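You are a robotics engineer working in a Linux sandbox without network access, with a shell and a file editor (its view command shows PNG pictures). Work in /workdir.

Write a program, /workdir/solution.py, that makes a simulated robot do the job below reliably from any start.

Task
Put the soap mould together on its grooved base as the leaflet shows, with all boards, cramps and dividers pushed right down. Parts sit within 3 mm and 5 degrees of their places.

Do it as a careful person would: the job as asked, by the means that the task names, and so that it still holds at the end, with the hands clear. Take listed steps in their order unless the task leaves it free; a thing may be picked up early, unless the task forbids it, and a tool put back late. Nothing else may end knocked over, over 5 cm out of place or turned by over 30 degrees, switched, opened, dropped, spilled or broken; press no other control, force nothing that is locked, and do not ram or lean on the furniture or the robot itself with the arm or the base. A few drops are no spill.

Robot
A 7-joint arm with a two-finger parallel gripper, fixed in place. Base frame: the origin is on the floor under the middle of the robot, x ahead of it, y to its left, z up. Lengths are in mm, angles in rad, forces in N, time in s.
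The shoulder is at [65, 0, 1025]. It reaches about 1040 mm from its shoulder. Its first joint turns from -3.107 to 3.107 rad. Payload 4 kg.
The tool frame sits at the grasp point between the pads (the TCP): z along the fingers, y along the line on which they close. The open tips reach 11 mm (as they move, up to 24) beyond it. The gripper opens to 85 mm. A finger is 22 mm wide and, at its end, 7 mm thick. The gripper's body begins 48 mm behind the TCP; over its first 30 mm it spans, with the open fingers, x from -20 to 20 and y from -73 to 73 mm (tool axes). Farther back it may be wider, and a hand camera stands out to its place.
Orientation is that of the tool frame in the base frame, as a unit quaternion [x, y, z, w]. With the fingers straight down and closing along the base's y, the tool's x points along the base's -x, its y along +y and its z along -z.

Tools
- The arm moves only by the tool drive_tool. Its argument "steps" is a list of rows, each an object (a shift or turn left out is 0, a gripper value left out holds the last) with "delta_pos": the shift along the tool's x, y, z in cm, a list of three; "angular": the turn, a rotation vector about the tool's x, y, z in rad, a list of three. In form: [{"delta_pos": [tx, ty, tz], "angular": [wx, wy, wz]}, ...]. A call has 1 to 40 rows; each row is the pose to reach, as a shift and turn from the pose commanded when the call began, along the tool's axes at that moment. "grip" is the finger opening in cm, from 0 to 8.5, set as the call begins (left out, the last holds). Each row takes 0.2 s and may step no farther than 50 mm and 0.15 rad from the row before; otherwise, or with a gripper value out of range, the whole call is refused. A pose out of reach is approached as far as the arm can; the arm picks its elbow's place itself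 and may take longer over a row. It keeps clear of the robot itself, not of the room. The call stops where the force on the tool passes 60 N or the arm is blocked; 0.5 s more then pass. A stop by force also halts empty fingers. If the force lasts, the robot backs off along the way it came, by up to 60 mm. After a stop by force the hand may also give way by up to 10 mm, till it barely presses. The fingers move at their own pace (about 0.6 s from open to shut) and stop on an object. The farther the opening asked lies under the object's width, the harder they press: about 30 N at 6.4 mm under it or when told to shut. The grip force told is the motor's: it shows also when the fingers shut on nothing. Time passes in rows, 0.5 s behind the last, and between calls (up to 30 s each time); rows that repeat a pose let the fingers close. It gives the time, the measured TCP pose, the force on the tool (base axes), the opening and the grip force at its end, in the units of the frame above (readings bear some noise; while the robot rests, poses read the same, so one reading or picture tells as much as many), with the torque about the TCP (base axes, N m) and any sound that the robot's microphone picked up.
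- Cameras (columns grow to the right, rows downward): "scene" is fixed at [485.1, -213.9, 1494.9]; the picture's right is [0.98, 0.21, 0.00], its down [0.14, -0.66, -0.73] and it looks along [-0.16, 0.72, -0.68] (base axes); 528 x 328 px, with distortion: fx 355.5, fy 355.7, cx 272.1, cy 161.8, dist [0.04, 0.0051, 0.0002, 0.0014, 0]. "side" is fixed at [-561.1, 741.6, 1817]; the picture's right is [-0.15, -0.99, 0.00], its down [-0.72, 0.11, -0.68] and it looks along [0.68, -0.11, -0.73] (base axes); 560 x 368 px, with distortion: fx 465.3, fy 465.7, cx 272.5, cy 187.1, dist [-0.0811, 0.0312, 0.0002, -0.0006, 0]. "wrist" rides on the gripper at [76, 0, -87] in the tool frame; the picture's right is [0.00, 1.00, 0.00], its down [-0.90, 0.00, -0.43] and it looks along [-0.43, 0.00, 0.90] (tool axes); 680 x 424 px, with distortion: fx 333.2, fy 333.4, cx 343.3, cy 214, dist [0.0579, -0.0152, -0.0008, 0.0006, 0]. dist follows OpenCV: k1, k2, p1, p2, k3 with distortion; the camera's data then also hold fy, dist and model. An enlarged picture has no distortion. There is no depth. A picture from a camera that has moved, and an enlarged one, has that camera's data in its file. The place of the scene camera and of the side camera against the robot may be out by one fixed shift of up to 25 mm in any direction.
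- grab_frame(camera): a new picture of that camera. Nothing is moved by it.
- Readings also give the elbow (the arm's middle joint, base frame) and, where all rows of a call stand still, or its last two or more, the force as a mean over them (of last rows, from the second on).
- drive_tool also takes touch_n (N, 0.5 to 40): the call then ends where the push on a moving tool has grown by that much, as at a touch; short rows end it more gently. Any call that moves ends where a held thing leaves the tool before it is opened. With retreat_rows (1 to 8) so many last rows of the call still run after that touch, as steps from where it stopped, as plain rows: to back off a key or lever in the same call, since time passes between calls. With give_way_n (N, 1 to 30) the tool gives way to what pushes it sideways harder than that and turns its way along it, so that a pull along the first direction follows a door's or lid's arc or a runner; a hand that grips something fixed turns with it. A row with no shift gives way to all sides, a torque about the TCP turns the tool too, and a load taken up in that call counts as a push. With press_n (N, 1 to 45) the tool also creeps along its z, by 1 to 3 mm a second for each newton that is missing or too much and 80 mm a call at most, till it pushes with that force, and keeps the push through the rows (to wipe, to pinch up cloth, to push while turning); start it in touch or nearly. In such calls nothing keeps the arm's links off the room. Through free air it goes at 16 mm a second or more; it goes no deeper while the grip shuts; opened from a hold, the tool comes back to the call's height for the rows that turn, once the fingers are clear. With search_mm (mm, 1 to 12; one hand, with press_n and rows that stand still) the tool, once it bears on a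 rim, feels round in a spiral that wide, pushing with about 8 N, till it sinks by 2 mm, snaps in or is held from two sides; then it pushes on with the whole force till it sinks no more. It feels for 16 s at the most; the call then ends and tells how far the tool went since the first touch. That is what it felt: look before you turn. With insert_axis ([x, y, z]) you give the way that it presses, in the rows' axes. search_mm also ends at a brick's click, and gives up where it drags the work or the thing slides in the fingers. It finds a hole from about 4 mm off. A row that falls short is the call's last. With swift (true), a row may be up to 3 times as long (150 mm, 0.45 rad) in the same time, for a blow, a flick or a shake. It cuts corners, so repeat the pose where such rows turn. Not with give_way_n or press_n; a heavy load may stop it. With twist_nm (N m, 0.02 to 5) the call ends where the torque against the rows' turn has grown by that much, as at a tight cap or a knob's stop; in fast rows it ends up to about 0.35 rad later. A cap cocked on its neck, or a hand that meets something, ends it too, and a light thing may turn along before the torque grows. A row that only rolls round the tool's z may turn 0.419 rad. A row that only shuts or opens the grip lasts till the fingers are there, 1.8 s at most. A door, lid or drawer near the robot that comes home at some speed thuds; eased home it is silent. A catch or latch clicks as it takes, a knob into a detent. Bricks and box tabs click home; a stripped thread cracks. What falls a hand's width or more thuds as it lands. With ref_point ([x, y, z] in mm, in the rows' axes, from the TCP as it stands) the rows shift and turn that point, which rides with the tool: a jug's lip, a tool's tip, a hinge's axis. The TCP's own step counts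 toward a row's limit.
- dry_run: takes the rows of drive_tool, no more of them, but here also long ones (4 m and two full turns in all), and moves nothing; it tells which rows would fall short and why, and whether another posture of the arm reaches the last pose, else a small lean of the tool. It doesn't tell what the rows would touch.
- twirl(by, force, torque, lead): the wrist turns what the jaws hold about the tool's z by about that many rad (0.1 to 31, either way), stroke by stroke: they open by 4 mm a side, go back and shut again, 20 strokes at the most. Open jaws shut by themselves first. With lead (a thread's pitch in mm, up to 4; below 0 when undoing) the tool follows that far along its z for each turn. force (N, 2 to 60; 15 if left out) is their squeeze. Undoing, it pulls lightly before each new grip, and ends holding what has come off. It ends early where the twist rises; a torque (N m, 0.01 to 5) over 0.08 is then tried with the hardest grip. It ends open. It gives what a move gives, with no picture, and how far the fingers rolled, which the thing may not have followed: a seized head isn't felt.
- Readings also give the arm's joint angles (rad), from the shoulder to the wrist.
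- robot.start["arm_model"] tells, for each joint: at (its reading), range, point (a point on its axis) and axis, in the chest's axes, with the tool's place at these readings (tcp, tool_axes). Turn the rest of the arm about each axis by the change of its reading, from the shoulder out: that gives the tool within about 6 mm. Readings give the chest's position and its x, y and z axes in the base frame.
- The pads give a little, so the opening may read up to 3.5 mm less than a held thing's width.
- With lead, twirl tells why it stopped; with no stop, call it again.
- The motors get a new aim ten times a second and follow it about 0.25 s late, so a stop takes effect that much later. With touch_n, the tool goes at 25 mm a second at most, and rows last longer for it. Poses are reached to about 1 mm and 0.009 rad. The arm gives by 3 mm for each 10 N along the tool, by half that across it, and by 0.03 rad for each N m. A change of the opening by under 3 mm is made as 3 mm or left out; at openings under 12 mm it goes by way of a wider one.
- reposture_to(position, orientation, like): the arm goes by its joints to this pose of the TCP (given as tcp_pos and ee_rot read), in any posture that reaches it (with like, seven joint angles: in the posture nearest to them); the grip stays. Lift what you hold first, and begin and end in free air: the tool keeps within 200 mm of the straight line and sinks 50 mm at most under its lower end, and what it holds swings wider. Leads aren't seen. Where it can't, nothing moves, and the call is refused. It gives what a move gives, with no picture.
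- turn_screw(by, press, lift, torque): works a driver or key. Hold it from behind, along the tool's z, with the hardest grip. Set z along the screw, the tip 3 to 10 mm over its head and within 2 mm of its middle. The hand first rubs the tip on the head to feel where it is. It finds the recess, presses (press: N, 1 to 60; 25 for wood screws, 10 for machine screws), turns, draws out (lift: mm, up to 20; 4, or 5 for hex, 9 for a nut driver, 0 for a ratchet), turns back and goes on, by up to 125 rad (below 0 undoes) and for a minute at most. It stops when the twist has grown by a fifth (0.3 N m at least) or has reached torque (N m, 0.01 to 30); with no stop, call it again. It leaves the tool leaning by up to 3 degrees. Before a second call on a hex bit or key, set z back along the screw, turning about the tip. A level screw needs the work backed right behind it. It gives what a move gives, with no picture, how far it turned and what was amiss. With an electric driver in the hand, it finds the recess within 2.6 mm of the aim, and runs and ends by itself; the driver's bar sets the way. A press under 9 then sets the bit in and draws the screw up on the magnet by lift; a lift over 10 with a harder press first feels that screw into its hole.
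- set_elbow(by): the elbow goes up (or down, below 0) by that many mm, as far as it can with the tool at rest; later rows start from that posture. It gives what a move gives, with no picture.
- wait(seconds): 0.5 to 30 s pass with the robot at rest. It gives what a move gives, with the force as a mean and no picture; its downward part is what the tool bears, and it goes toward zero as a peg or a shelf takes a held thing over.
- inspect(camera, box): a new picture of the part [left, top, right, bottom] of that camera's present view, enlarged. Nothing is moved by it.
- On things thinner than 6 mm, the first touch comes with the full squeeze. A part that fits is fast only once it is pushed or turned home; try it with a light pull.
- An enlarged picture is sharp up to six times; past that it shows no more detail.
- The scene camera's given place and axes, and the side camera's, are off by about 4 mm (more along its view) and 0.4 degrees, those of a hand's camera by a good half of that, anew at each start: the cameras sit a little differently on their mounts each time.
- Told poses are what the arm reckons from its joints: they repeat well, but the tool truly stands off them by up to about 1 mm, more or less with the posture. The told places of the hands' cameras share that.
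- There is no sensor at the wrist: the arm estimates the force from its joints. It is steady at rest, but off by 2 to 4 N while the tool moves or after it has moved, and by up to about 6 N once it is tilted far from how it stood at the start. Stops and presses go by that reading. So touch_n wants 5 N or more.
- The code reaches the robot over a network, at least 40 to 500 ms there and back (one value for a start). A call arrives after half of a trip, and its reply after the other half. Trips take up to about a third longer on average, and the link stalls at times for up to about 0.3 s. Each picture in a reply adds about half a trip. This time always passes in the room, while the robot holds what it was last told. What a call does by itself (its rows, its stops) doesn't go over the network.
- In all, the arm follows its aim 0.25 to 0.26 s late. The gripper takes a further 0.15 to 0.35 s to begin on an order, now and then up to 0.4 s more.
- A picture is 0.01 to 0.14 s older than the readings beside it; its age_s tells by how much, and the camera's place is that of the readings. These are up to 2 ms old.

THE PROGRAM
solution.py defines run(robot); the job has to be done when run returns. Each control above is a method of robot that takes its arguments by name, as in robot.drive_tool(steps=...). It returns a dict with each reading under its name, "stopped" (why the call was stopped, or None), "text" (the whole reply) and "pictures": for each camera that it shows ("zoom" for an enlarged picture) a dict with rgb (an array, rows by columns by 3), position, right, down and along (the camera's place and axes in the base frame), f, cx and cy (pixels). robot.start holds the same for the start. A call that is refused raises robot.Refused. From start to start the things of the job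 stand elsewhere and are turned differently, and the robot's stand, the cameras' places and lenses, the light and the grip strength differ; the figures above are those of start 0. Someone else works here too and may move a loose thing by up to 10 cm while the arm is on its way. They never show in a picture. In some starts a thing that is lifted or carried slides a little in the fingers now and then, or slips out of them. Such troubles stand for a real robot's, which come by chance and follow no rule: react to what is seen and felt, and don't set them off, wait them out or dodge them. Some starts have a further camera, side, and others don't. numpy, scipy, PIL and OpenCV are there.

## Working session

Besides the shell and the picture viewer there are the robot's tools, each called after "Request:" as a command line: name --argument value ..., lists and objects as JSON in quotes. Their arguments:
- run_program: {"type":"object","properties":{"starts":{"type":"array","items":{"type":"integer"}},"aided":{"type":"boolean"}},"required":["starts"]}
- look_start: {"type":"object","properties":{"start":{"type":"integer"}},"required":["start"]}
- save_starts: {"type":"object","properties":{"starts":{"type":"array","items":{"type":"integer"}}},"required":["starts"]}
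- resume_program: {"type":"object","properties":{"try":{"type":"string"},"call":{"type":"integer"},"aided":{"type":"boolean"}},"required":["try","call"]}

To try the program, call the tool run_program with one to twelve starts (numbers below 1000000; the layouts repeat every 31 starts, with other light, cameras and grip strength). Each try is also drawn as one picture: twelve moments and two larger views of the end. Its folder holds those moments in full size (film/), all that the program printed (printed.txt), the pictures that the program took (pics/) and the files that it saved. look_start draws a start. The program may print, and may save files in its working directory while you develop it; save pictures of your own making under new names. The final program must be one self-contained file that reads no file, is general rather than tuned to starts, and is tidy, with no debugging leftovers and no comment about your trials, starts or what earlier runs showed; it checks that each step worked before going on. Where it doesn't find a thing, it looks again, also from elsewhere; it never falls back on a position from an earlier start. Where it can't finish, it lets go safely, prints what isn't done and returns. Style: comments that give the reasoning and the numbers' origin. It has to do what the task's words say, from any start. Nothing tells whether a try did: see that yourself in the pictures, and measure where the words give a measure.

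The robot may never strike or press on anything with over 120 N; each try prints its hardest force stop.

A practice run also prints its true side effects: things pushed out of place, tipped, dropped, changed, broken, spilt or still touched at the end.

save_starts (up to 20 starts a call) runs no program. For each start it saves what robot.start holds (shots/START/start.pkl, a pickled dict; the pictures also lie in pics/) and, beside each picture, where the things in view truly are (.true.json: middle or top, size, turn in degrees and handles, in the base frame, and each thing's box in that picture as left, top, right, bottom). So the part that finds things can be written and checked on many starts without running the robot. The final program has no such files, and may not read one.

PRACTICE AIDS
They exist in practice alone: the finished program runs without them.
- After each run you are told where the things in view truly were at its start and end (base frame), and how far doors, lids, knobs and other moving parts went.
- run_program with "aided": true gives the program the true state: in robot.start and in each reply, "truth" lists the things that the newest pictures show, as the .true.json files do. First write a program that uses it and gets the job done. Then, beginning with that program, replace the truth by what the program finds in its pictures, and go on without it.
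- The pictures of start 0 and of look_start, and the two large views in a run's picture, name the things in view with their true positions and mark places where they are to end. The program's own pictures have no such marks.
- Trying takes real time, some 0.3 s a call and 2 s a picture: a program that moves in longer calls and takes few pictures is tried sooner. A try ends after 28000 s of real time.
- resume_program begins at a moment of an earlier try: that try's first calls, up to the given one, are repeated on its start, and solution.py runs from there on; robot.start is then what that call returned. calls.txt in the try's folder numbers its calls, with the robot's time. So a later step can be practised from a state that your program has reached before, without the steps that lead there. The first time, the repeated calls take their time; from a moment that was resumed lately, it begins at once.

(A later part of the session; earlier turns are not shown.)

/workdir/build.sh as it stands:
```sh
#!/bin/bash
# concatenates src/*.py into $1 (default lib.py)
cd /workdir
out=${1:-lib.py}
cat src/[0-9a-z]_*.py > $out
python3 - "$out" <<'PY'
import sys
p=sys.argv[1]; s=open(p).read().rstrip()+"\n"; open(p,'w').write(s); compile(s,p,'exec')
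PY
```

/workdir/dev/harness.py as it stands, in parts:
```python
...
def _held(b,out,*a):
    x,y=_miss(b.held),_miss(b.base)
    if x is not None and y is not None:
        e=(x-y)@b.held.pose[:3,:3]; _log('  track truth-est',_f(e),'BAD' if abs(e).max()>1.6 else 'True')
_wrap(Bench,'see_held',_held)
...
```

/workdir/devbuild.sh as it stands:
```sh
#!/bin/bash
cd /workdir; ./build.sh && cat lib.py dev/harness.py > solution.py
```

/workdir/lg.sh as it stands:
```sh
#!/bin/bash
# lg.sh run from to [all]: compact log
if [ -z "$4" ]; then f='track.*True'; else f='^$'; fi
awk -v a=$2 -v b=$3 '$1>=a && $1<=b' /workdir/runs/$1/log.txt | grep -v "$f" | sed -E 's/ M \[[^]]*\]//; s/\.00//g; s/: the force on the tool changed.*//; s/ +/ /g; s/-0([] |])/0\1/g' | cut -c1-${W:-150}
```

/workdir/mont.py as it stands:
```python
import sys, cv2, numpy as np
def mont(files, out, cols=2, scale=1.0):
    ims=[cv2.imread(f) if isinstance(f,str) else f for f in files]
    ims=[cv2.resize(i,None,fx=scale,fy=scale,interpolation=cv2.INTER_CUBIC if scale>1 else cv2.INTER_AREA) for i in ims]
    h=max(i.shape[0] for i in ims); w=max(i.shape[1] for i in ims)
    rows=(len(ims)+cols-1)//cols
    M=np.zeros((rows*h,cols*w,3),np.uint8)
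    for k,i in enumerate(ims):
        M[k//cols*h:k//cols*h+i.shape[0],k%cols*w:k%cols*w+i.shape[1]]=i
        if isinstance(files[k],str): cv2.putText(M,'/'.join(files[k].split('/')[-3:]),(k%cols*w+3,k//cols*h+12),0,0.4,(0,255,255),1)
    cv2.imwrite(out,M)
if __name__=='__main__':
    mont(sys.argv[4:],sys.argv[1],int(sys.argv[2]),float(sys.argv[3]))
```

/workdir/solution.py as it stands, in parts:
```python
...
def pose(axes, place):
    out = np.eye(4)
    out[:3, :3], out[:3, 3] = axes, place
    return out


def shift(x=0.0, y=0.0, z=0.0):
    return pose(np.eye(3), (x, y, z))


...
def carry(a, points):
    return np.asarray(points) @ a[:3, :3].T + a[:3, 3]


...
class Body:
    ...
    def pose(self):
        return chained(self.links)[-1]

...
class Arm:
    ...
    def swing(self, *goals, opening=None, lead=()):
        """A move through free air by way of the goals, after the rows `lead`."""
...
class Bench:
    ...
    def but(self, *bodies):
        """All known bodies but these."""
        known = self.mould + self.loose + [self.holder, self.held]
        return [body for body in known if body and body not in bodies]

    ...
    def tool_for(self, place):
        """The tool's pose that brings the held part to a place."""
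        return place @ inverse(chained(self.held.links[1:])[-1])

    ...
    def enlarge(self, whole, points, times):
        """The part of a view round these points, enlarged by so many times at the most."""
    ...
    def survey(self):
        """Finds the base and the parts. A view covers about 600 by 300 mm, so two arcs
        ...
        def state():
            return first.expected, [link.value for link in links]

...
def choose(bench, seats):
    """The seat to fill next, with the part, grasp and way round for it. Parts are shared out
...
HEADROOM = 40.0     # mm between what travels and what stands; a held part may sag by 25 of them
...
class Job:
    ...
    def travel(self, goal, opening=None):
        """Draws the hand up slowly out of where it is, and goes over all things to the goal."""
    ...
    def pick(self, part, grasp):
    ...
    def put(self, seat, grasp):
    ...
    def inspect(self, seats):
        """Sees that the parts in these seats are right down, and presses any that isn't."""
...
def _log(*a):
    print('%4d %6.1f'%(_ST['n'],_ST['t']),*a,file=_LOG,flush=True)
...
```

```bash
cd /workdir && mkdir -p bak && cp -r src bak/src_025 && for s in 23 2 11; do echo == $s; grep "proud" runs/025_start$s/log.txt | sed -E 's/.*proud (long |short )?(...)[a-z]* /\2/; s/truth-est //' | tr '\n' ';'; echo; done; grep -h "touch_n': 40" runs/025_start2/log.txt | cut -c1-130; ./lg.sh 025_start11 318 345 | grep -v drive;  ./lg.sh 025_start11 360 392 | grep -v drive; ./lg.sh 025_start7 50 66; python3 -c "
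import cv2,glob
f=sorted(glob.glob('runs/025_start11/pics/*zoom*.png'),key=lambda f:int(f.split('/')[-1].split('_')[0]))[-1]; im=cv2.imread(f); cv2.imwrite('tmp/a.png',im)"
```

```text
== 23
sid[0.2 0.4] 0.86 -0.3;sid[0.1 0.1] 0.83 -0.2;end[0.2 0.2] 0.85 -0.6;end[-0.1 -0.0] 0.83 -0.7;cra[0.0 -0.2] 0.68 0.6;cra[0.6 -0.0] 0.65 -0.2;div[0.1 -0.2] 0.85 0.0;div[-0.6 1.1] 0.76 -0.3;div[-0.3 -0.9] 0.79 0.6;div[-0.5 -0.2] 0.85 0.5;sid[0.1 -0.0] 0.85 -0.0;sid[0.0 -0.3] 0.83 0.1;end[-0.1 0.1] 0.80 -0.1;end[0.5 0.1] 0.78 -1.2;cra[0.5 0.7] 0.82 -0.1;cra[0.2 -0.3] 0.88 -0.4;div[0.3 -0.1] 0.85 -0.1;div[0.6 -0.2] 0.80 -0.4;div[-0.1 -0.4] 0.88 0.2;div[-0.2 0.4] 0.85 0.1;
== 2
sid[-0.1 0.3] 0.86 -0.1;sid[0.2 -0.3] 0.83 -0.2;end[-0.2 0.5] 0.74 0.4;end[-0.1 0.2] 0.81 0.4;cra[0.8 -0.3] 0.71 -0.2;cra[-0.3 0.7] 0.65 0.2;div[-0.2 -0.2] 0.85 0.2;div[-0.7 0.7] 0.70 -0.0;div[-0.4 -0.1] 0.79 0.2;div[-0.4 -0.7] 0.85 0.7;sid[-0.1 0.2] 0.85 0.0;sid[0.2 -0.4] 0.84 0.0;end[-0.0 0.5] 0.67 0.6;end[0.5 -0.1] 0.85 -0.0;cra[0.5 0.8] 0.82 0.8;cra[0.3 0.0] 0.88 -0.6;div[-0.2 0.1] 0.84 0.0;div[-0.3 -0.4] 0.85 0.2;div[-0.1 -0.2] 0.86 0.1;div[-0.4 -0.7] 0.86 0.7;
== 11
sid[0.3 0.1] 0.82 -0.3;sid[0.8 0.8] 0.84 -0.7;end[0.8 -0.3] 0.84 0.4;end[0.3 -0.1] 0.80 0.2;cra[0.5 1.3] 0.72 -0.6;cra[0.7 0.1] 0.68 -0.4;div[0.2 -0.5] 0.84 0.2;div[0.2 -0.2] 0.76 0.0;div[0.1 -0.3] 0.73 0.1;div[0.3 -1.2] 0.79 0.5;sid[-0.2 -0.2] 0.82 0.3;sid[0.1 -0.5] 0.77 0.1;end[1.1 1.0] 0.74 0.6;end[0.6 0.1] 0.78 0.0;cra[0.4 0.6] 0.83 -0.3;cra[0.0 0.0] 0.90 -0.2;div[0.3 -0.1] 0.82 -0.1;div[0.3 0.4] 0.82 -0.4;div[0.4 1.0] 0.81 -0.7;div[-0.6 -0.7] 0.84 0.7;
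 182  239.8     drive [0.00 0.00 49.41|0 0 0]x10 {'touch_n': 40} F [0.4 -1.1 1.0] M [-0.29, 0.24, 0.25] w 0.0 stopped in row 10: t
 229  281.7     drive [0.07 -0.00 54.94|0 0 0]x11 {'touch_n': 40} F [-1.3 -2.3 2.5] M [0.02, 0.12, 0.01] w 0.0 stopped in row 11: 
 260  322.2     drive [0.00 -0.05 46.07|0 0 0]x10 {'touch_n': 40} F [-1.0 -1.5 1.7] M [-0.03, 0.03, 0.08] w 0.0 stopped in row 10:
 325  374.7     drive [0.00 0.05 74.56|0 0 0]x15 {'touch_n': 40} F [-1.2 -1.3 2.3] M [-0.25, 0.1, 0.31] w 0.0 stopped in row 15: t
 392  436.8     drive [0.00 0.00 74.82|0 0 0]x15 {'touch_n': 40} F [-1.0 -2.3 3.8] M [-0.09, 0.04, 0.24] w 0.0 stopped in row 15: 
 449  486.7     drive [0.00 0.00 73.25|0 0 0]x15 {'touch_n': 40} F [-1.7 -1.6 2.8] M [-0.17, 0.0, 0.18] w 0.0 stopped in row 15: t
 319 344.9 lined 80 x -0.4 y -0.1 -0.5 z -0.7 -0.6
 325 347.5 sunk 69 x -1.1 y 0.1 -0.5 z -0.2 8.1 F [4.7 -1.1 22.8] lag 10.8 MISS
 340 356.2 lined 80 x -0.2 y 0.5 -0.2 z 1.1 0.9
 343 358.0 sunk 69 x 0.9 y 0.5 -0.2 z 0.7 -0.5 F [-0.6 -0.2 3.1] lag -0.5 
 362 373.6 proud short divider [0.2 -0.2] 0.76 truth-est 0.0
 362 373.6 PICK short divider [646.1 261.8 738.2] x 0 pitch 0.15 depth 25 roll 0
 372 386.0 track truth-est [-0.2 0.5 2.1] BAD
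 372 386.0 PUT short divider [0.0 0.0 22.0]
 382 395.4 lined 95 x -0.0 y 0.3 0.3 z -0.8 -1.2
 388 397.8 sunk 84 x -1.0 y 0.4 0.5 z 1.4 1.3 F [-0.7 -0.3 9.6] lag 4.1 
 391 399.1 sunk 80 x -0.5 y 0.1 0.3 z -0.3 0.1 F [-0.5 -0.0 10.3] lag 3.7 
 50 103.0 drive [0 0 0|0 0 0]x4 {'grip': 2.5} F [-1.4 -0.4 0.6] w 25.6 
 51 104.9 drive [-0.04 -0.34 -70|0 0 0]x6 F [-1.1 0.3 0.3] w 25.6 
 53 104.9 proud long side [0.3 0.2] 0.77 truth-est -0.3
 53 104.9 PICK long side [223.9 734.5 730.1] x 40 pitch 0 depth 30 roll 0
 54 107.8 drive [-0.02 -0.15 -30|0 0 0]x6 F [-0.9 0.4 -2.3] w 25.6 
 55 112.4 drive [251.26 11.90 14.88|-36 -12 -1483]x19 {'grip': 2.5} F [-2.1 -1.2 0.6] w 25.6 
 57 114.4 drive [2.89 -0.87 61.03|15 24 -1]x5 F [0.1 -0.1 0.8] w 25.6 
 59 117.5 drive [0.13 0.22 38.62|1 1 1]x10 {'touch_n': 10.0} F [-1.6 0.7 1.6] w 25.6 
 61 119.9 drive [0 0 0|0 0 0]x4 {'grip': 0.0} F [-1.6 0.7 1.6] w 14.0 
 63 119.9 PUT long side [0.0 62.0 15.0]
 64 123.0 drive [-105.08 -194.53 -128.30|-135 62 2916]x33 F [-0.8 0.0 0.6] w 0.0 stopped in row 7: the held thing left the tool; the commande
 64 123.0 TROUBLE the arm stopped (stopped in row 7: the held thing left the tool; the commanded pose is now the measured one)
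 65 124.9 drive [0 0 0|0 0 0]x4 {'grip': 1.1} F [-0.8 -0.4 0.0] w 10.8 
 66 127.5 drive [-3.90 3.03 -150.12|-94 -147 0]x9 F [-1.8 -0.9 0.2] w 10.8 
```

View /workdir/tmp/a.png

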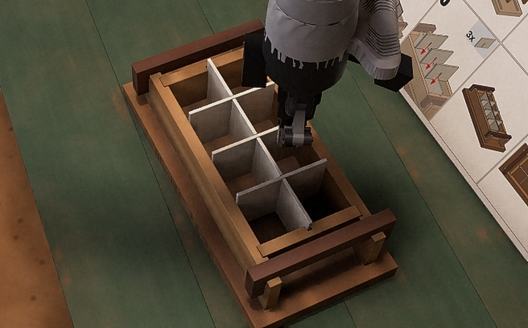

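```bash
cd /workdir && cat > tmp/exp3.py <<'E'

# ---- practice only: drops parts on the way, to collect pictures of fallen parts
_rng=np.random.default_rng()
def _assemble(self):
    arm,bench=self.arm,self.bench
    bench.survey()
    n_seat=int(_rng.choice([0,1,2,2,4,6,7,7])); n_drop={0:2,1:1,2:3,4:2,6:2,7:3}[n_seat]
    print('seat',n_seat)
    seats=sum(self.steps,[])
    for k in range(n_seat+n_drop):
        open_=[s for s in seats if s.shape is seats[k].shape and not s.part]
        try:
            seat,part,grasp,seat.place=choose(bench,open_)
            self.pick(part,grasp)
        except Trouble:
            if k<n_seat: raise
            break
        if k<n_seat:
            self.put(seat,grasp); self.inspect([seat]); continue
        place=bench.base.pose@seat.place@shift(z=seat.gates[0]+HEADROOM-seat.floor)
        drive=arm.drive; state={'done':False}; u=_rng.uniform(0.15,1.3)
        def dropping(goals,opening=None,**kw):
            if state['done']: return
            i=max(int(u*len(goals)),3); drive(goals[:i]); drive((goals[i:]+goals[-1:]*4)[:4],part.shape.width+12); state['done']=True
            _log('DROPPED',part.shape.name,'%.2f'%u)
        arm.drive=dropping
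        try: self.travel(bench.tool_for(place))
        except Trouble: pass
        arm.drive=drive; bench.held=None
    arm.swing(shift(z=120)@arm.pose)
    _log('FINAL'); _tour=bench.tour; allv=[]
    def tour(st):
        v=_tour(st); allv.extend(v); return v
    bench.tour=tour
    bench.survey()
    bench.enlarge(bench.scene,carry(bench.base.pose,[(-400,-200,0),(400,200,0),(-400,200,0),(400,-200,0)]),6)
    del bench.tour; r=arm.robot; arm.robot=None; del arm.drive
    _pk.dump(dict(top=bench.top.value,mount=bench.mount.value,scene=bench.scene.pose,bodies=[(b.shape.name,b.pose) for b in bench.but()],missing=[s.name for s in bench.missing],views=[(v.picture,v.pose,v.links[0].value) for v in allv]),open('state.pkl','wb'))
Job.assemble=_assemble
E
./devbuild.sh; cat tmp/exp3.py >> solution.py
```

```text
(no output)
```

Request:
run_program --starts '[1,3,4,6,9,10,13,15,18,19]' --aided true

```text
start 1: the program ran to its end; ended at 195 s after 111 calls; force stops 0; side effects: none; picture: runs/026_start1/film.png
truly, at the start (base frame, mm): grooved mould base middle [440.0, 413.0, 744.0], turned -52.0 degrees; long mould side middle [268.0, 551.0, 764.0], turned 42.0 degrees; short mould end middle [117.0, 669.0, 761.0], turned 151.0 degrees; dark wooden cramp middle [398.0, 257.0, 755.0], turned 40.0 degrees; long mould side middle [230.0, 599.0, 764.0], turned 39.0 degrees; short mould end middle [274.0, 785.0, 761.0], turned 174.0 degrees; dark wooden cramp middle [229.0, 369.0, 755.0], turned 55.0 degrees; long white divider middle [597.0, 164.0, 776.0], turned 61.0 degrees; short white divider middle [636.0, 142.0, 776.0], turned -29.0 degrees; short white divider middle [676.0, 121.0, 776.0], turned -29.0 degrees; short white divider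 middle [715.0, 99.0, 776.0], turned -29.0 degrees
truly, at the end (base frame, mm): grooved mould base middle [440.0, 413.0, 744.0], turned -52.0 degrees; long mould side middle [489.0, 451.0, 779.0], turned 128.0 degrees; short mould end middle [117.0, 669.0, 761.0], turned 151.0 degrees; dark wooden cramp middle [398.0, 257.0, 755.0], turned 40.0 degrees; long mould side middle [391.0, 376.0, 779.0], turned -52.0 degrees; short mould end middle [274.0, 785.0, 761.0], turned 174.0 degrees; dark wooden cramp middle [229.0, 369.0, 755.0], turned 55.0 degrees; long white divider middle [597.0, 164.0, 776.0], turned 61.0 degrees; short white divider middle [636.0, 142.0, 776.0], turned -29.0 degrees; short white divider middle [676.0, 121.0, 776.0], turned -29.0 degrees; short white divider middle [715.0, 99.0, 776.0], turned -29.0 degrees
seat 2
seat 0
real 277 s ['63:row 14: held thing left tool; commanded ', '93:no long side is to be seen']

start 3: the program ran to its end; ended at 318 s after 214 calls; force stops 0; side effects: none; picture: runs/026_start3/film.png
truly, at the start (base frame, mm): grooved mould base middle [510.0, 441.0, 741.0], turned -48.0 degrees; long mould side middle [360.0, 598.0, 761.0], turned 38.0 degrees; short mould end middle [248.0, 768.0, 758.0], turned 162.0 degrees; dark wooden cramp middle [428.0, 260.0, 752.0], turned 38.0 degrees; long mould side middle [327.0, 617.0, 761.0], turned 40.0 degrees; short mould end middle [256.0, 625.0, 758.0], turned 143.0 degrees; dark wooden cramp middle [312.0, 410.0, 752.0], turned 41.0 degrees; long white divider middle [642.0, 189.0, 773.0], turned 51.0 degrees; short white divider middle [676.0, 160.0, 773.0], turned -39.0 degrees; short white divider middle [711.0, 132.0, 773.0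], turned -39.0 degrees; short white divider middle [746.0, 103.0, 773.0], turned -39.0 degrees
truly, at the end (base frame, mm): grooved mould base middle [510.0, 441.0, 741.0], turned -48.0 degrees; long mould side middle [557.0, 482.0, 776.0], turned 132.0 degrees; short mould end middle [593.0, 350.0, 780.0], turned 132.0 degrees; dark wooden cramp middle [611.0, 333.0, 807.0], turned -47.0 degrees; long mould side middle [464.0, 400.0, 776.0], turned -48.0 degrees; short mould end middle [428.0, 532.0, 780.0], turned -48.0 degrees; dark wooden cramp middle [579.0, 349.0, 816.0], turned 134.0 degrees; long white divider middle [642.0, 189.0, 773.0], turned 51.0 degrees; short white divider middle [676.0, 160.0, 773.0], turned -39.0 degrees; short white divider middle [711.0, 132.0, 773.0], turned -39.0 degrees; short white divider middle [746.0, 103.0, 773.0], turned -39.0 degrees
seat 4
real 412 s

start 4: the program ran to its end; ended at 312 s after 183 calls; force stops 0; side effects: none; picture: runs/026_start4/film.png
truly, at the start (base frame, mm): grooved mould base middle [344.0, 476.0, 756.0], turned -40.0 degrees; long mould side middle [188.0, 625.0, 776.0], turned 47.0 degrees; short mould end middle [52.0, 607.0, 773.0], turned -30.0 degrees; dark wooden cramp middle [269.0, 316.0, 767.0], turned 45.0 degrees; long mould side middle [143.0, 629.0, 776.0], turned 49.0 degrees; short mould end middle [19.0, 743.0, 773.0], turned -80.0 degrees; dark wooden cramp middle [195.0, 441.0, 767.0], turned 48.0 degrees; long white divider middle [564.0, 306.0, 788.0], turned 49.0 degrees; short white divider middle [598.0, 276.0, 788.0], turned -41.0 degrees; short white divider middle [632.0, 247.0, 788.0], turned -41.0 degrees; short white divider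 middle [666.0, 218.0, 788.0], turned -41.0 degrees; leaflet middle [507.0, 781.0, 878.0], turned -26.0 degrees
truly, at the end (base frame, mm): grooved mould base middle [344.0, 476.0, 756.0], turned -40.0 degrees; long mould side middle [304.0, 429.0, 792.0], turned -40.0 degrees; short mould end middle [321.0, 506.0, 795.0], turned -150.0 degrees; dark wooden cramp middle [233.0, 574.0, 826.0], turned 140.0 degrees; long mould side middle [383.0, 523.0, 791.0], turned 140.0 degrees; short mould end middle [24.0, 778.0, 752.0], turned 16.0 degrees; dark wooden cramp middle [195.0, 441.0, 767.0], turned 48.0 degrees; long white divider middle [564.0, 306.0, 788.0], turned 49.0 degrees; short white divider middle [598.0, 276.0, 788.0], turned -41.0 degrees; short white divider middle [632.0, 247.0, 788.0], turned -41.0 degrees; short white divider middle [666.0, 218.0, 788.0], turned -41.0 degrees; leaflet middle [507.0, 781.0, 878.0], turned -26.0 degrees
seat 2
real 392 s ['45:ng side@15', '56:ng side@15', '65:ng side@15']

start 6: the program ran to its end; ended at 228 s after 84 calls; force stops 0; side effects: none; picture: runs/026_start6/film.png
truly, at the start (base frame, mm): grooved mould base middle [660.0, 180.0, 759.0], turned -87.0 degrees; long mould side middle [650.0, 414.0, 779.0], turned 9.0 degrees; short mould end middle [478.0, 542.0, 775.0], turned 158.0 degrees; dark wooden cramp middle [503.0, 173.0, 770.0], turned 2.0 degrees; long mould side middle [654.0, 468.0, 779.0], turned 7.0 degrees; short mould end middle [634.0, 628.0, 775.0], turned 111.0 degrees; dark wooden cramp middle [532.0, 277.0, 770.0], turned 5.0 degrees; long white divider middle [676.0, -59.0, 791.0], turned 20.0 degrees; short white divider middle [692.0, -101.0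, 791.0], turned -70.0 degrees; short white divider middle [707.0, -143.0, 791.0], turned -70.0 degrees; short white divider middle [723.0, -185.0, 791.0], turned -70.0 degrees; divider holder middle [700.0, -122.0, 763.0], turned -70.0 degrees
truly, at the end (base frame, mm): grooved mould base middle [660.0, 180.0, 759.0], turned -87.0 degrees; long mould side middle [651.0, 413.0, 779.0], turned 7.0 degrees; short mould end middle [478.0, 542.0, 775.0], turned 158.0 degrees; dark wooden cramp middle [503.0, 173.0, 770.0], turned 2.0 degrees; long mould side middle [701.0, 281.0, 798.0], turned -117.0 degrees; short mould end middle [634.0, 628.0, 775.0], turned 111.0 degrees; dark wooden cramp middle [532.0, 277.0, 770.0], turned 5.0 degrees; long white divider middle [676.0, -59.0, 791.0], turned 20.0 degrees; short white divider middle [692.0, -101.0, 791.0], turned -70.0 degrees; short white divider middle [707.0, -143.0, 791.0], turned -70.0 degrees; short white divider middle [723.0, -185.0, 791.0], turned -70.0 degrees
seat 0
real 309 s

start 9: the program ran to its end; ended at 215 s after 107 calls; force stops 0; side effects: none; picture: runs/026_start9/film.png
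truly, at the start (base frame, mm): grooved mould base middle [476.0, 524.0, 750.0], turned -47.0 degrees; long mould side middle [277.0, 660.0, 770.0], turned 35.0 degrees; short mould end middle [219.0, 831.0, 767.0], turned -147.0 degrees; dark wooden cramp middle [349.0, 332.0, 761.0], turned 39.0 degrees; long mould side middle [240.0, 708.0, 770.0], turned 38.0 degrees; short mould end middle [89.0, 716.0, 767.0], turned 143.0 degrees; dark wooden cramp middle [339.0, 439.0, 761.0], turned 47.0 degrees; long white divider middle [591.0, 259.0, 782.0], turned 21.0 degrees; short white divider middle [608.0, 217.0, 782.0], turned -69.0 degrees; short white divider middle [624.0, 175.0, 782.0], turned -69.0 degrees; short white divider middle [640.0, 133.0, 782.0], turned -69.0 degrees; divider holder middle [616.0, 196.0, 754.0], turned -69.0 degrees
truly, at the end (base frame, mm): grooved mould base middle [476.0, 524.0, 750.0], turned -47.0 degrees; long mould side middle [522.0, 566.0, 785.0], turned 133.0 degrees; short mould end middle [219.0, 831.0, 767.0], turned -147.0 degrees; dark wooden cramp middle [349.0, 332.0, 761.0], turned 39.0 degrees; long mould side middle [430.0, 482.0, 785.0], turned -47.0 degrees; short mould end middle [89.0, 716.0, 767.0], turned 143.0 degrees; dark wooden cramp middle [339.0, 439.0, 761.0], turned 47.0 degrees; long white divider middle [591.0, 259.0, 782.0], turned 21.0 degrees; short white divider middle [608.0, 217.0, 782.0], turned -69.0 degrees; short white divider middle [624.0, 175.0, 782.0], turned -69.0 degrees; short white divider middle [640.0, 133.0, 782.0], turned -69.0 degrees; leaflet middle [585.0, 765.0, 872.0], turned -50.0 degrees; divider holder middle [616.0, 196.0, 754.0], turned -69.0 degrees; unwrapped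 green soap cube middle [962.0, 469.0, 762.0], turned -45.0 degrees
seat 4
seat 2

  File "solution.py", line 1143, in choose
    arm, shape = bench.arm, seats[0].shape
                            ~~~~~^^^
IndexError: list index out of range

real 304 s ['62:row 8: held thing left tool; commanded p']

start 10: the program ran to its end; ended at 175 s after 86 calls; force stops 0; side effects: none; picture: runs/026_start10/film.png
truly, at the start (base frame, mm): grooved mould base middle [425.0, 427.0, 756.0], turned -49.0 degrees; long mould side middle [234.0, 537.0, 776.0], turned 46.0 degrees; short mould end middle [104.0, 583.0, 773.0], turned -167.0 degrees; dark wooden cramp middle [381.0, 217.0, 767.0], turned 44.0 degrees; long mould side middle [193.0, 548.0, 776.0], turned 46.0 degrees; short mould end middle [166.0, 719.0, 773.0], turned -148.0 degrees; dark wooden cramp middle [247.0, 277.0, 767.0], turned 51.0 degrees; long white divider middle [574.0, 226.0, 788.0], turned 45.0 degrees; short white divider middle [606.0, 194.0, 788.0], turned -45.0 degrees; short white divider middle [638.0, 162.0, 788.0], turned -45.0 degrees; short white divider middle [669.0, 130.0, 788.0], turned -45.0 degrees
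truly, at the end (base frame, mm): grooved mould base middle [425.0, 427.0, 756.0], turned -49.0 degrees; long mould side middle [380.0, 385.0, 795.0], turned -49.0 degrees; short mould end middle [104.0, 583.0, 773.0], turned -167.0 degrees; dark wooden cramp middle [381.0, 217.0, 767.0], turned 44.0 degrees; long mould side middle [472.0, 468.0, 791.0], turned 131.0 degrees; short mould end middle [166.0, 719.0, 773.0], turned -148.0 degrees; dark wooden cramp middle [247.0, 277.0, 767.0], turned 51.0 degrees; long white divider middle [574.0, 226.0, 788.0], turned 45.0 degrees; short white divider middle [606.0, 194.0, 788.0], turned -45.0 degrees; short white divider middle [638.0, 162.0, 788.0], turned -45.0 degrees; short white divider middle [669.0, 130.0, 788.0], turned -45.0 degrees
seat 1
real 252 s

start 13: the program ran to its end; ended at 653 s after 376 calls; force stops 0; side effects: none; picture: runs/026_start13/film.png
truly, at the start (base frame, mm): grooved mould base middle [332.0, 475.0, 747.0], turned -58.0 degrees; long mould side middle [180.0, 642.0, 768.0], turned 47.0 degrees; short mould end middle [-8.0, 692.0, 764.0], turned -146.0 degrees; dark wooden cramp middle [309.0, 261.0, 758.0], turned 49.0 degrees; long mould side middle [115.0, 641.0, 768.0], turned 44.0 degrees; short mould end middle [201.0, 869.0, 764.0], turned 62.0 degrees; dark wooden cramp middle [165.0, 431.0, 758.0], turned 41.0 degrees; long white divider middle [537.0, 338.0, 779.0], turned 33.0 degrees; short white divider middle [562.0, 301.0, 779.0], turned -57.0 degrees; short white divider middle [586.0, 263.0, 779.0], turned -57.0 degrees; short white divider middle [611.0, 225.0, 779.0], turned -57.0 degrees
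truly, at the end (base frame, mm): grooved mould base middle [332.0, 475.0, 747.0], turned -58.0 degrees; long mould side middle [384.0, 508.0, 782.0], turned 122.0 degrees; short mould end middle [397.0, 371.0, 786.0], turned 122.0 degrees; dark wooden cramp middle [410.0, 350.0, 804.0], turned 122.0 degrees; long mould side middle [280.0, 442.0, 783.0], turned -58.0 degrees; short mould end middle [267.0, 579.0, 786.0], turned -58.0 degrees; dark wooden cramp middle [254.0, 600.0, 804.0], turned -58.0 degrees; long white divider middle [332.0, 476.0, 793.0], turned -58.0 degrees; short white divider middle [563.0, 301.0, 779.0], turned -57.0 degrees; short white divider middle [362.0, 425.0, 855.0], turned -58.0 degrees; short white divider middle [329.0, 522.0, 857.0], turned 120.0 degrees
seat 2
seat 7
real 656 s ['36:row 6: held thing left tool; commanded p']

start 15: the program ran to its end; ended at 444 s after 345 calls; force stops 0; side effects: none; picture: runs/026_start15/film.png
truly, at the start (base frame, mm): grooved mould base middle [480.0, 447.0, 746.0], turned -38.0 degrees; long mould side middle [324.0, 616.0, 766.0], turned 47.0 degrees; short mould end middle [118.0, 581.0, 763.0], turned 7.0 degrees; dark wooden cramp middle [411.0, 230.0, 757.0], turned -124.0 degrees; long mould side middle [244.0, 583.0, 766.0], turned 49.0 degrees; short mould end middle [75.0, 665.0, 763.0], turned -55.0 degrees; dark wooden cramp middle [259.0, 393.0, 757.0], turned 36.0 degrees; long white divider middle [638.0, 216.0, 778.0], turned 70.0 degrees; short white divider middle [680.0, 201.0, 778.0], turned -20.0 degrees; short white divider middle [723.0, 186.0, 778.0], turned -20.0 degrees; short white divider middle [765.0, 171.0, 778.0], turned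 -20.0 degrees
truly, at the end (base frame, mm): grooved mould base middle [480.0, 447.0, 746.0], turned -38.0 degrees; long mould side middle [518.0, 496.0, 781.0], turned 142.0 degrees; short mould end middle [383.0, 522.0, 785.0], turned -38.0 degrees; dark wooden cramp middle [596.0, 357.0, 803.0], turned -38.0 degrees; long mould side middle [442.0, 399.0, 781.0], turned -38.0 degrees; short mould end middle [577.0, 372.0, 785.0], turned 142.0 degrees; dark wooden cramp middle [364.0, 538.0, 803.0], turned 142.0 degrees; long white divider middle [480.0, 447.0, 792.0], turned 142.0 degrees; short white divider middle [622.0, 305.0, 751.0], turned -38.0 degrees; short white divider middle [719.0, 297.0, 752.0], turned 70.0 degrees; short white divider middle [663.0, 321.0, 749.0], turned -30.0 degrees
seat 7
real 536 s ['49:ng side@15', '120:ort end@69']

start 18: the program ran to its end; ended at 491 s after 319 calls; force stops 0; side effects: none; picture: runs/026_start18/film.png
truly, at the start (base frame, mm): grooved mould base middle [496.0, 498.0, 741.0], turned -38.0 degrees; long mould side middle [325.0, 645.0, 761.0], turned 48.0 degrees; short mould end middle [140.0, 638.0, 757.0], turned 133.0 degrees; dark wooden cramp middle [456.0, 284.0, 752.0], turned 42.0 degrees; long mould side middle [264.0, 670.0, 761.0], turned 51.0 degrees; short mould end middle [165.0, 747.0, 757.0], turned -44.0 degrees; dark wooden cramp middle [328.0, 451.0, 752.0], turned -134.0 degrees; long white divider middle [639.0, 305.0, 773.0], turned 46.0 degrees; short white divider middle [672.0, 274.0, 773.0], turned -44.0 degrees; short white divider middle [705.0, 243.0, 773.0], turned -44.0 degrees; short white divider middle [737.0, 212.0, 773.0], turned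 -44.0 degrees
truly, at the end (base frame, mm): grooved mould base middle [496.0, 499.0, 741.0], turned -38.0 degrees; long mould side middle [534.0, 548.0, 776.0], turned 142.0 degrees; short mould end middle [593.0, 424.0, 780.0], turned 143.0 degrees; dark wooden cramp middle [612.0, 409.0, 797.0], turned 143.0 degrees; long mould side middle [458.0, 450.0, 776.0], turned -38.0 degrees; short mould end middle [399.0, 574.0, 780.0], turned -38.0 degrees; dark wooden cramp middle [380.0, 589.0, 797.0], turned -37.0 degrees; long white divider middle [496.0, 498.0, 787.0], turned 142.0 degrees; short white divider middle [580.0, 412.0, 832.0], turned 52.0 degrees; short white divider middle [541.0, 466.0, 853.0], turned -37.0 degrees; short white divider middle [590.0, 457.0, 819.0], turned 52.0 degrees
seat 7
real 565 s

start 19: the program ran to its end; ended at 254 s after 123 calls; force stops 0; side effects: none; picture: runs/026_start19/film.png
truly, at the start (base frame, mm): grooved mould base middle [653.0, 120.0, 761.0], turned -88.0 degrees; long mould side middle [587.0, 345.0, 781.0], turned 1.0 degrees; short mould end middle [414.0, 459.0, 777.0], turned 176.0 degrees; dark wooden cramp middle [440.0, 90.0, 772.0], turned -167.0 degrees; long mould side middle [623.0, 406.0, 781.0], turned 3.0 degrees; short mould end middle [605.0, 504.0, 777.0], turned 115.0 degrees; dark wooden cramp middle [487.0, 188.0, 772.0], turned -176.0 degrees; long white divider middle [633.0, -122.0, 793.0], turned 6.0 degrees; short white divider middle [638.0, -167.0, 793.0], turned -84.0 degrees; short white divider middle [642.0, -211.0, 793.0], turned -84.0 degrees; short white divider middle [647.0, -256.0, 793.0], turned -84.0 degrees; divider holder middle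 [640.0, -189.0, 765.0], turned -84.0 degrees
truly, at the end (base frame, mm): grooved mould base middle [653.0, 120.0, 761.0], turned -88.0 degrees; long mould side middle [591.0, 118.0, 796.0], turned -88.0 degrees; short mould end middle [414.0, 459.0, 777.0], turned 176.0 degrees; dark wooden cramp middle [440.0, 90.0, 772.0], turned -167.0 degrees; long mould side middle [628.0, 428.0, 757.0], turned -3.0 degrees; short mould end middle [605.0, 504.0, 777.0], turned 115.0 degrees; dark wooden cramp middle [487.0, 188.0, 772.0], turned -176.0 degrees; long white divider middle [633.0, -122.0, 793.0], turned 6.0 degrees; short white divider middle [638.0, -167.0, 793.0], turned -84.0 degrees; short white divider middle [642.0, -211.0, 793.0], turned -84.0 degrees; short white divider middle [647.0, -256.0, 793.0], turned -84.0 degrees
seat 2
seat 0
real 328 s ['62:row 6: held thing left tool; commanded p', '91:row 12: held thing left tool; commanded ', '91:no long side is to be seen']
```

```bash
cd /workdir && for a in "1 60 64" "9 59 63" "13 33 37" "19 59 63" "19 86 92"; do set -- $a; echo "== $1"; W=135 ./lg.sh 026_start$1 $2 $3 all | grep -v "truth-est\|TROUBLE"; done; grep -H DROPPED runs/026*/log.txt | sed 's/runs.026_//; s/.log.txt.*DROPPED//' | tr '\n' ';'; ./lg.sh 026_start4 36 75 | grep "lined\|sunk\|BAD"; ./lg.sh 026_start15 36 125 | grep -B1 "MISS\|BAD"
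```

```text
== 1
 60 104.7 drive [0 0 0|0 0 0]x4 {'grip': 0.0} F [-0.2 0.3 -0.4] w 14.0 
 62 104.7 track long side held True 0.93/13 0.72/52 [-0.10 -0.26 -3.25|-4 0 -1] 
 62 104.7 PUT long side [0.0 62.0 15.0]
 63 108.1 drive [-51.25 309.57 -64.55|-1 8 1589]x28 F [-1.7 3.5 0.9] w 0.0 stopped in row 14: the held thing left the tool; the command
 64 109.9 drive [0 0 0|0 0 0]x4 {'grip': 1.1} F [-0.7 1.6 0.5] w 10.8 
== 9
 59 128.0 drive [0 0 0|0 0 0]x4 {'grip': 0.0} F [-0.1 -0.2 -0.7] w 14.0 
 61 128.0 track long side held True 0.88/15 0.74/19 [0.15 0.24 0.13|-1 -4 1] 
 61 128.0 PUT long side [0.0 -62.0 15.0]
 62 131.4 drive [-156.41 -152.63 -113.93|211 73 2959]x33 F [0.1 -1.2 0.3] w 0.0 stopped in row 8: the held thing left the tool; the com
 63 133.3 drive [0 0 0|0 0 0]x4 {'grip': 1.1} F [-0.2 -1.2 0.2] w 10.8 
== 13
 33 92.2 drive [0 0 0|0 0 0]x4 {'grip': 0.0} F [-0.1 -1.7 2.6] w 13.9 
 35 92.2 track long side held True 0.96/13 0.80/39 [0.01 -0.20 -0.73|1 2 3] 
 35 92.2 PUT long side [0.0 -62.0 15.0]
 36 95.8 drive [15.34 207.77 -62.61|-3 -2 -1314]x26 F [-0.6 -0.8 0.3] w 0.0 stopped in row 6: the held thing left the tool; the command
 37 97.9 drive [0 0 0|0 0 0]x4 {'grip': 1.1} F [-1.1 -1.2 0.5] w 10.9 
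== 19
 59 117.5 drive [0 0 0|0 0 0]x4 {'grip': 0.0} F [-0.1 -1.9 2.6] w 14.0 
 61 117.5 track long side held True 0.96/12 0.74/35 [-0.08 0.26 -0.36|-2 -10 -2] 
 61 117.5 PUT long side [0.0 62.0 15.0]
 62 119.9 drive [-91.04 -197.74 -119.37|-10 -1 2983]x33 F [0.9 -0.3 1.1] w 0.0 stopped in row 6: the held thing left the tool; the comm
 63 121.8 drive [0 0 0|0 0 0]x4 {'grip': 1.1} F [1.4 -0.7 1.3] w 10.8 
== 19
 86 170.2 drive [-0.32 -0.46 38.45|1 0 0]x10 {'touch_n': 10.0} F [0.1 -1.2 1.6] w 25.2 
 87 170.2 track long side True 0.91/15 [-0.02 -0.03 0|0 0 0] top[-0.80 -0.47 -0.04|0 0 2]
 88 172.4 drive [0 0 0|0 0 0]x4 {'grip': 0.0} F [-0.1 -1.0 1.6] w 14.0 
 90 172.4 track long side held True 0.92/13 0.75/33 [0.06 0.20 -0.18|-2 -12 1] 
 91 176.1 drive [-19.79 -30.59 -119.74|0 1 498]x13 F [0.6 -1.6 0.6] w 0.0 stopped in row 12: the held thing left the tool; the command 
 92 178.2 drive [-0.03 -0.24 -120|-28 -23 0]x6 F [-0.3 -1.8 0.9] w 0.0 
 92 178.2 FINAL
start1 long side 1.14;start10 long side 0.83;start13 short divider 1.18;start13 short divider 0.33;start13 short divider 1.21;start15 short divider 0.50;start15 short divider 0.38;start15 short divider 0.58;start18 short divider 1.13;start18 short divider 0.68;start18 short divider 0.63;start3 cramp 0.86;start3 cramp 0.79;start4 short end 0.79;start4 short end 0.26;start4 cramp 0.93;start6 long side 0.23;start6 long side 0.78; 42 95.2 lined 25 x -0.1 y 0.1 -0.2 z 0.1 0.2
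 45 97.0 track truth-est [-0.7 -0.4 1.8] BAD
 45 97.0 sunk 15 x -0.1 y 0.0 0.4 z -0.5 5.2 F [3.2 1.0 3.0] lag 1.4 MISS
 53 103.4 lined 25 x -0.1 y -0.5 0.2 z -0.0 0.6
 56 105.2 sunk 15 x -1.2 y -0.1 0.2 z -0.3 5.4 F [0.9 -0.2 4.5] lag 1.9 MISS
 62 110.1 lined 25 x -0.1 y 0.4 0.5 z -0.1 -0.6
 65 111.9 sunk 15 x 0.4 y -0.0 1.1 z -0.4 4.8 F [2.9 1.3 2.2] lag 1.4 MISS
 47 90.6 drive [0.04 0.07 9.41|0 0 0]x3 {'touch_n': 25.0} F [-1.9 -0.2 1.9] w 14.0 
 49 90.6 sunk 15 x -0.0 y -0.0 -0.7 z -0.2 4.6 F [1.4 1.3 1.9] lag 1.1 MISS
--
 118 159.4 drive [0.07 -0.08 10.79|0 0 0]x3 {'touch_n': 25.0} F [0.1 -1.5 6.2] w 14.0 
 120 159.4 sunk 69 x -3.1 y -0.7 -0.4 z 2.4 9.5 F [0.8 1.0 6.3] lag 5.2 MISS
```

```bash
cd /workdir && cat dev/viz.py | head -40; python3 - <<'E'
import cv2,glob,sys,numpy as np
ims=[]
for s in (3,4,6,13,15,18):
    f=sorted(glob.glob('runs/026_start%d/pics/*zoom*.png'%s),key=lambda f:int(f.split('/')[-1].split('_')[0]))[-1]; im=cv2.imread(f); im=cv2.resize(im,(528,328)); cv2.putText(im,str(s),(5,20),0,0.7,(0,255,255),2); ims.append(im)
cv2.imwrite('tmp/a.png',np.vstack([np.hstack(ims[:3]),np.hstack(ims[3:])]))
E
```

```text
import sys; sys.path.insert(0,'/workdir')
from lib import *
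from mont import mont
import pickle
SH={'grooved mould base':(BASE,0),'long mould side':(SIDE,0),'short mould end':(END,90),'dark wooden cramp':(CRAMP,90),'long white divider':(LONG,0),'short white divider':(SHORT,90)}
def true_pose(t):
    s,a=SH[t['name']]
    return s, shift(t['centre'][0],t['centre'][1],t['foot_top_z'][0])@turn(z=np.radians(t['yaw']+a))
def draw(view,bodies,others=(),scale=2,col=(0,255,255),gain=1.0):
    im=cv2.resize(np.clip(view.image*gain,0,255).astype(np.uint8)[...,::-1],None,fx=scale,fy=scale,interpolation=cv2.INTER_CUBIC).copy()
    for b in bodies:
        for e in carry(b.pose,b.shape.edges):
            px=view.project(e)[0]; n=int(np.clip(np.linalg.norm(px[1]-px[0])*scale/5,2,600))
            P=e[0]+(e[1]-e[0])*np.linspace(0,1,n)[:,None]
            ok=view.sees(P,list(bodies)+list(others))
            for u,v in (view.project(P[ok])[0]+0.5)*scale-0.5:
                im[int(round(v)),int(round(u))]=col
    return im
TOLD_MOUNT=pose(Rotation.from_matrix(np.array([[0,-.9027,-.4303],[1,0,0],[0,-.4303,.9027]])).as_matrix(),(75.5,0.3,-87.4))
def wrist_views(L,mount):
    views=[];hands=[]
    for l in L:
        P=l['pic']
        if 'dist' in P:
            cam=camera_pose(P); hand=Link(cam@inverse(TOLD_MOUNT),spread(0.3,0.001)); hands.append(hand)
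        views.append(View(P,[hand,mount,Link(inverse(cam)@camera_pose(P),spread(1,1))]))
    return views,hands
```

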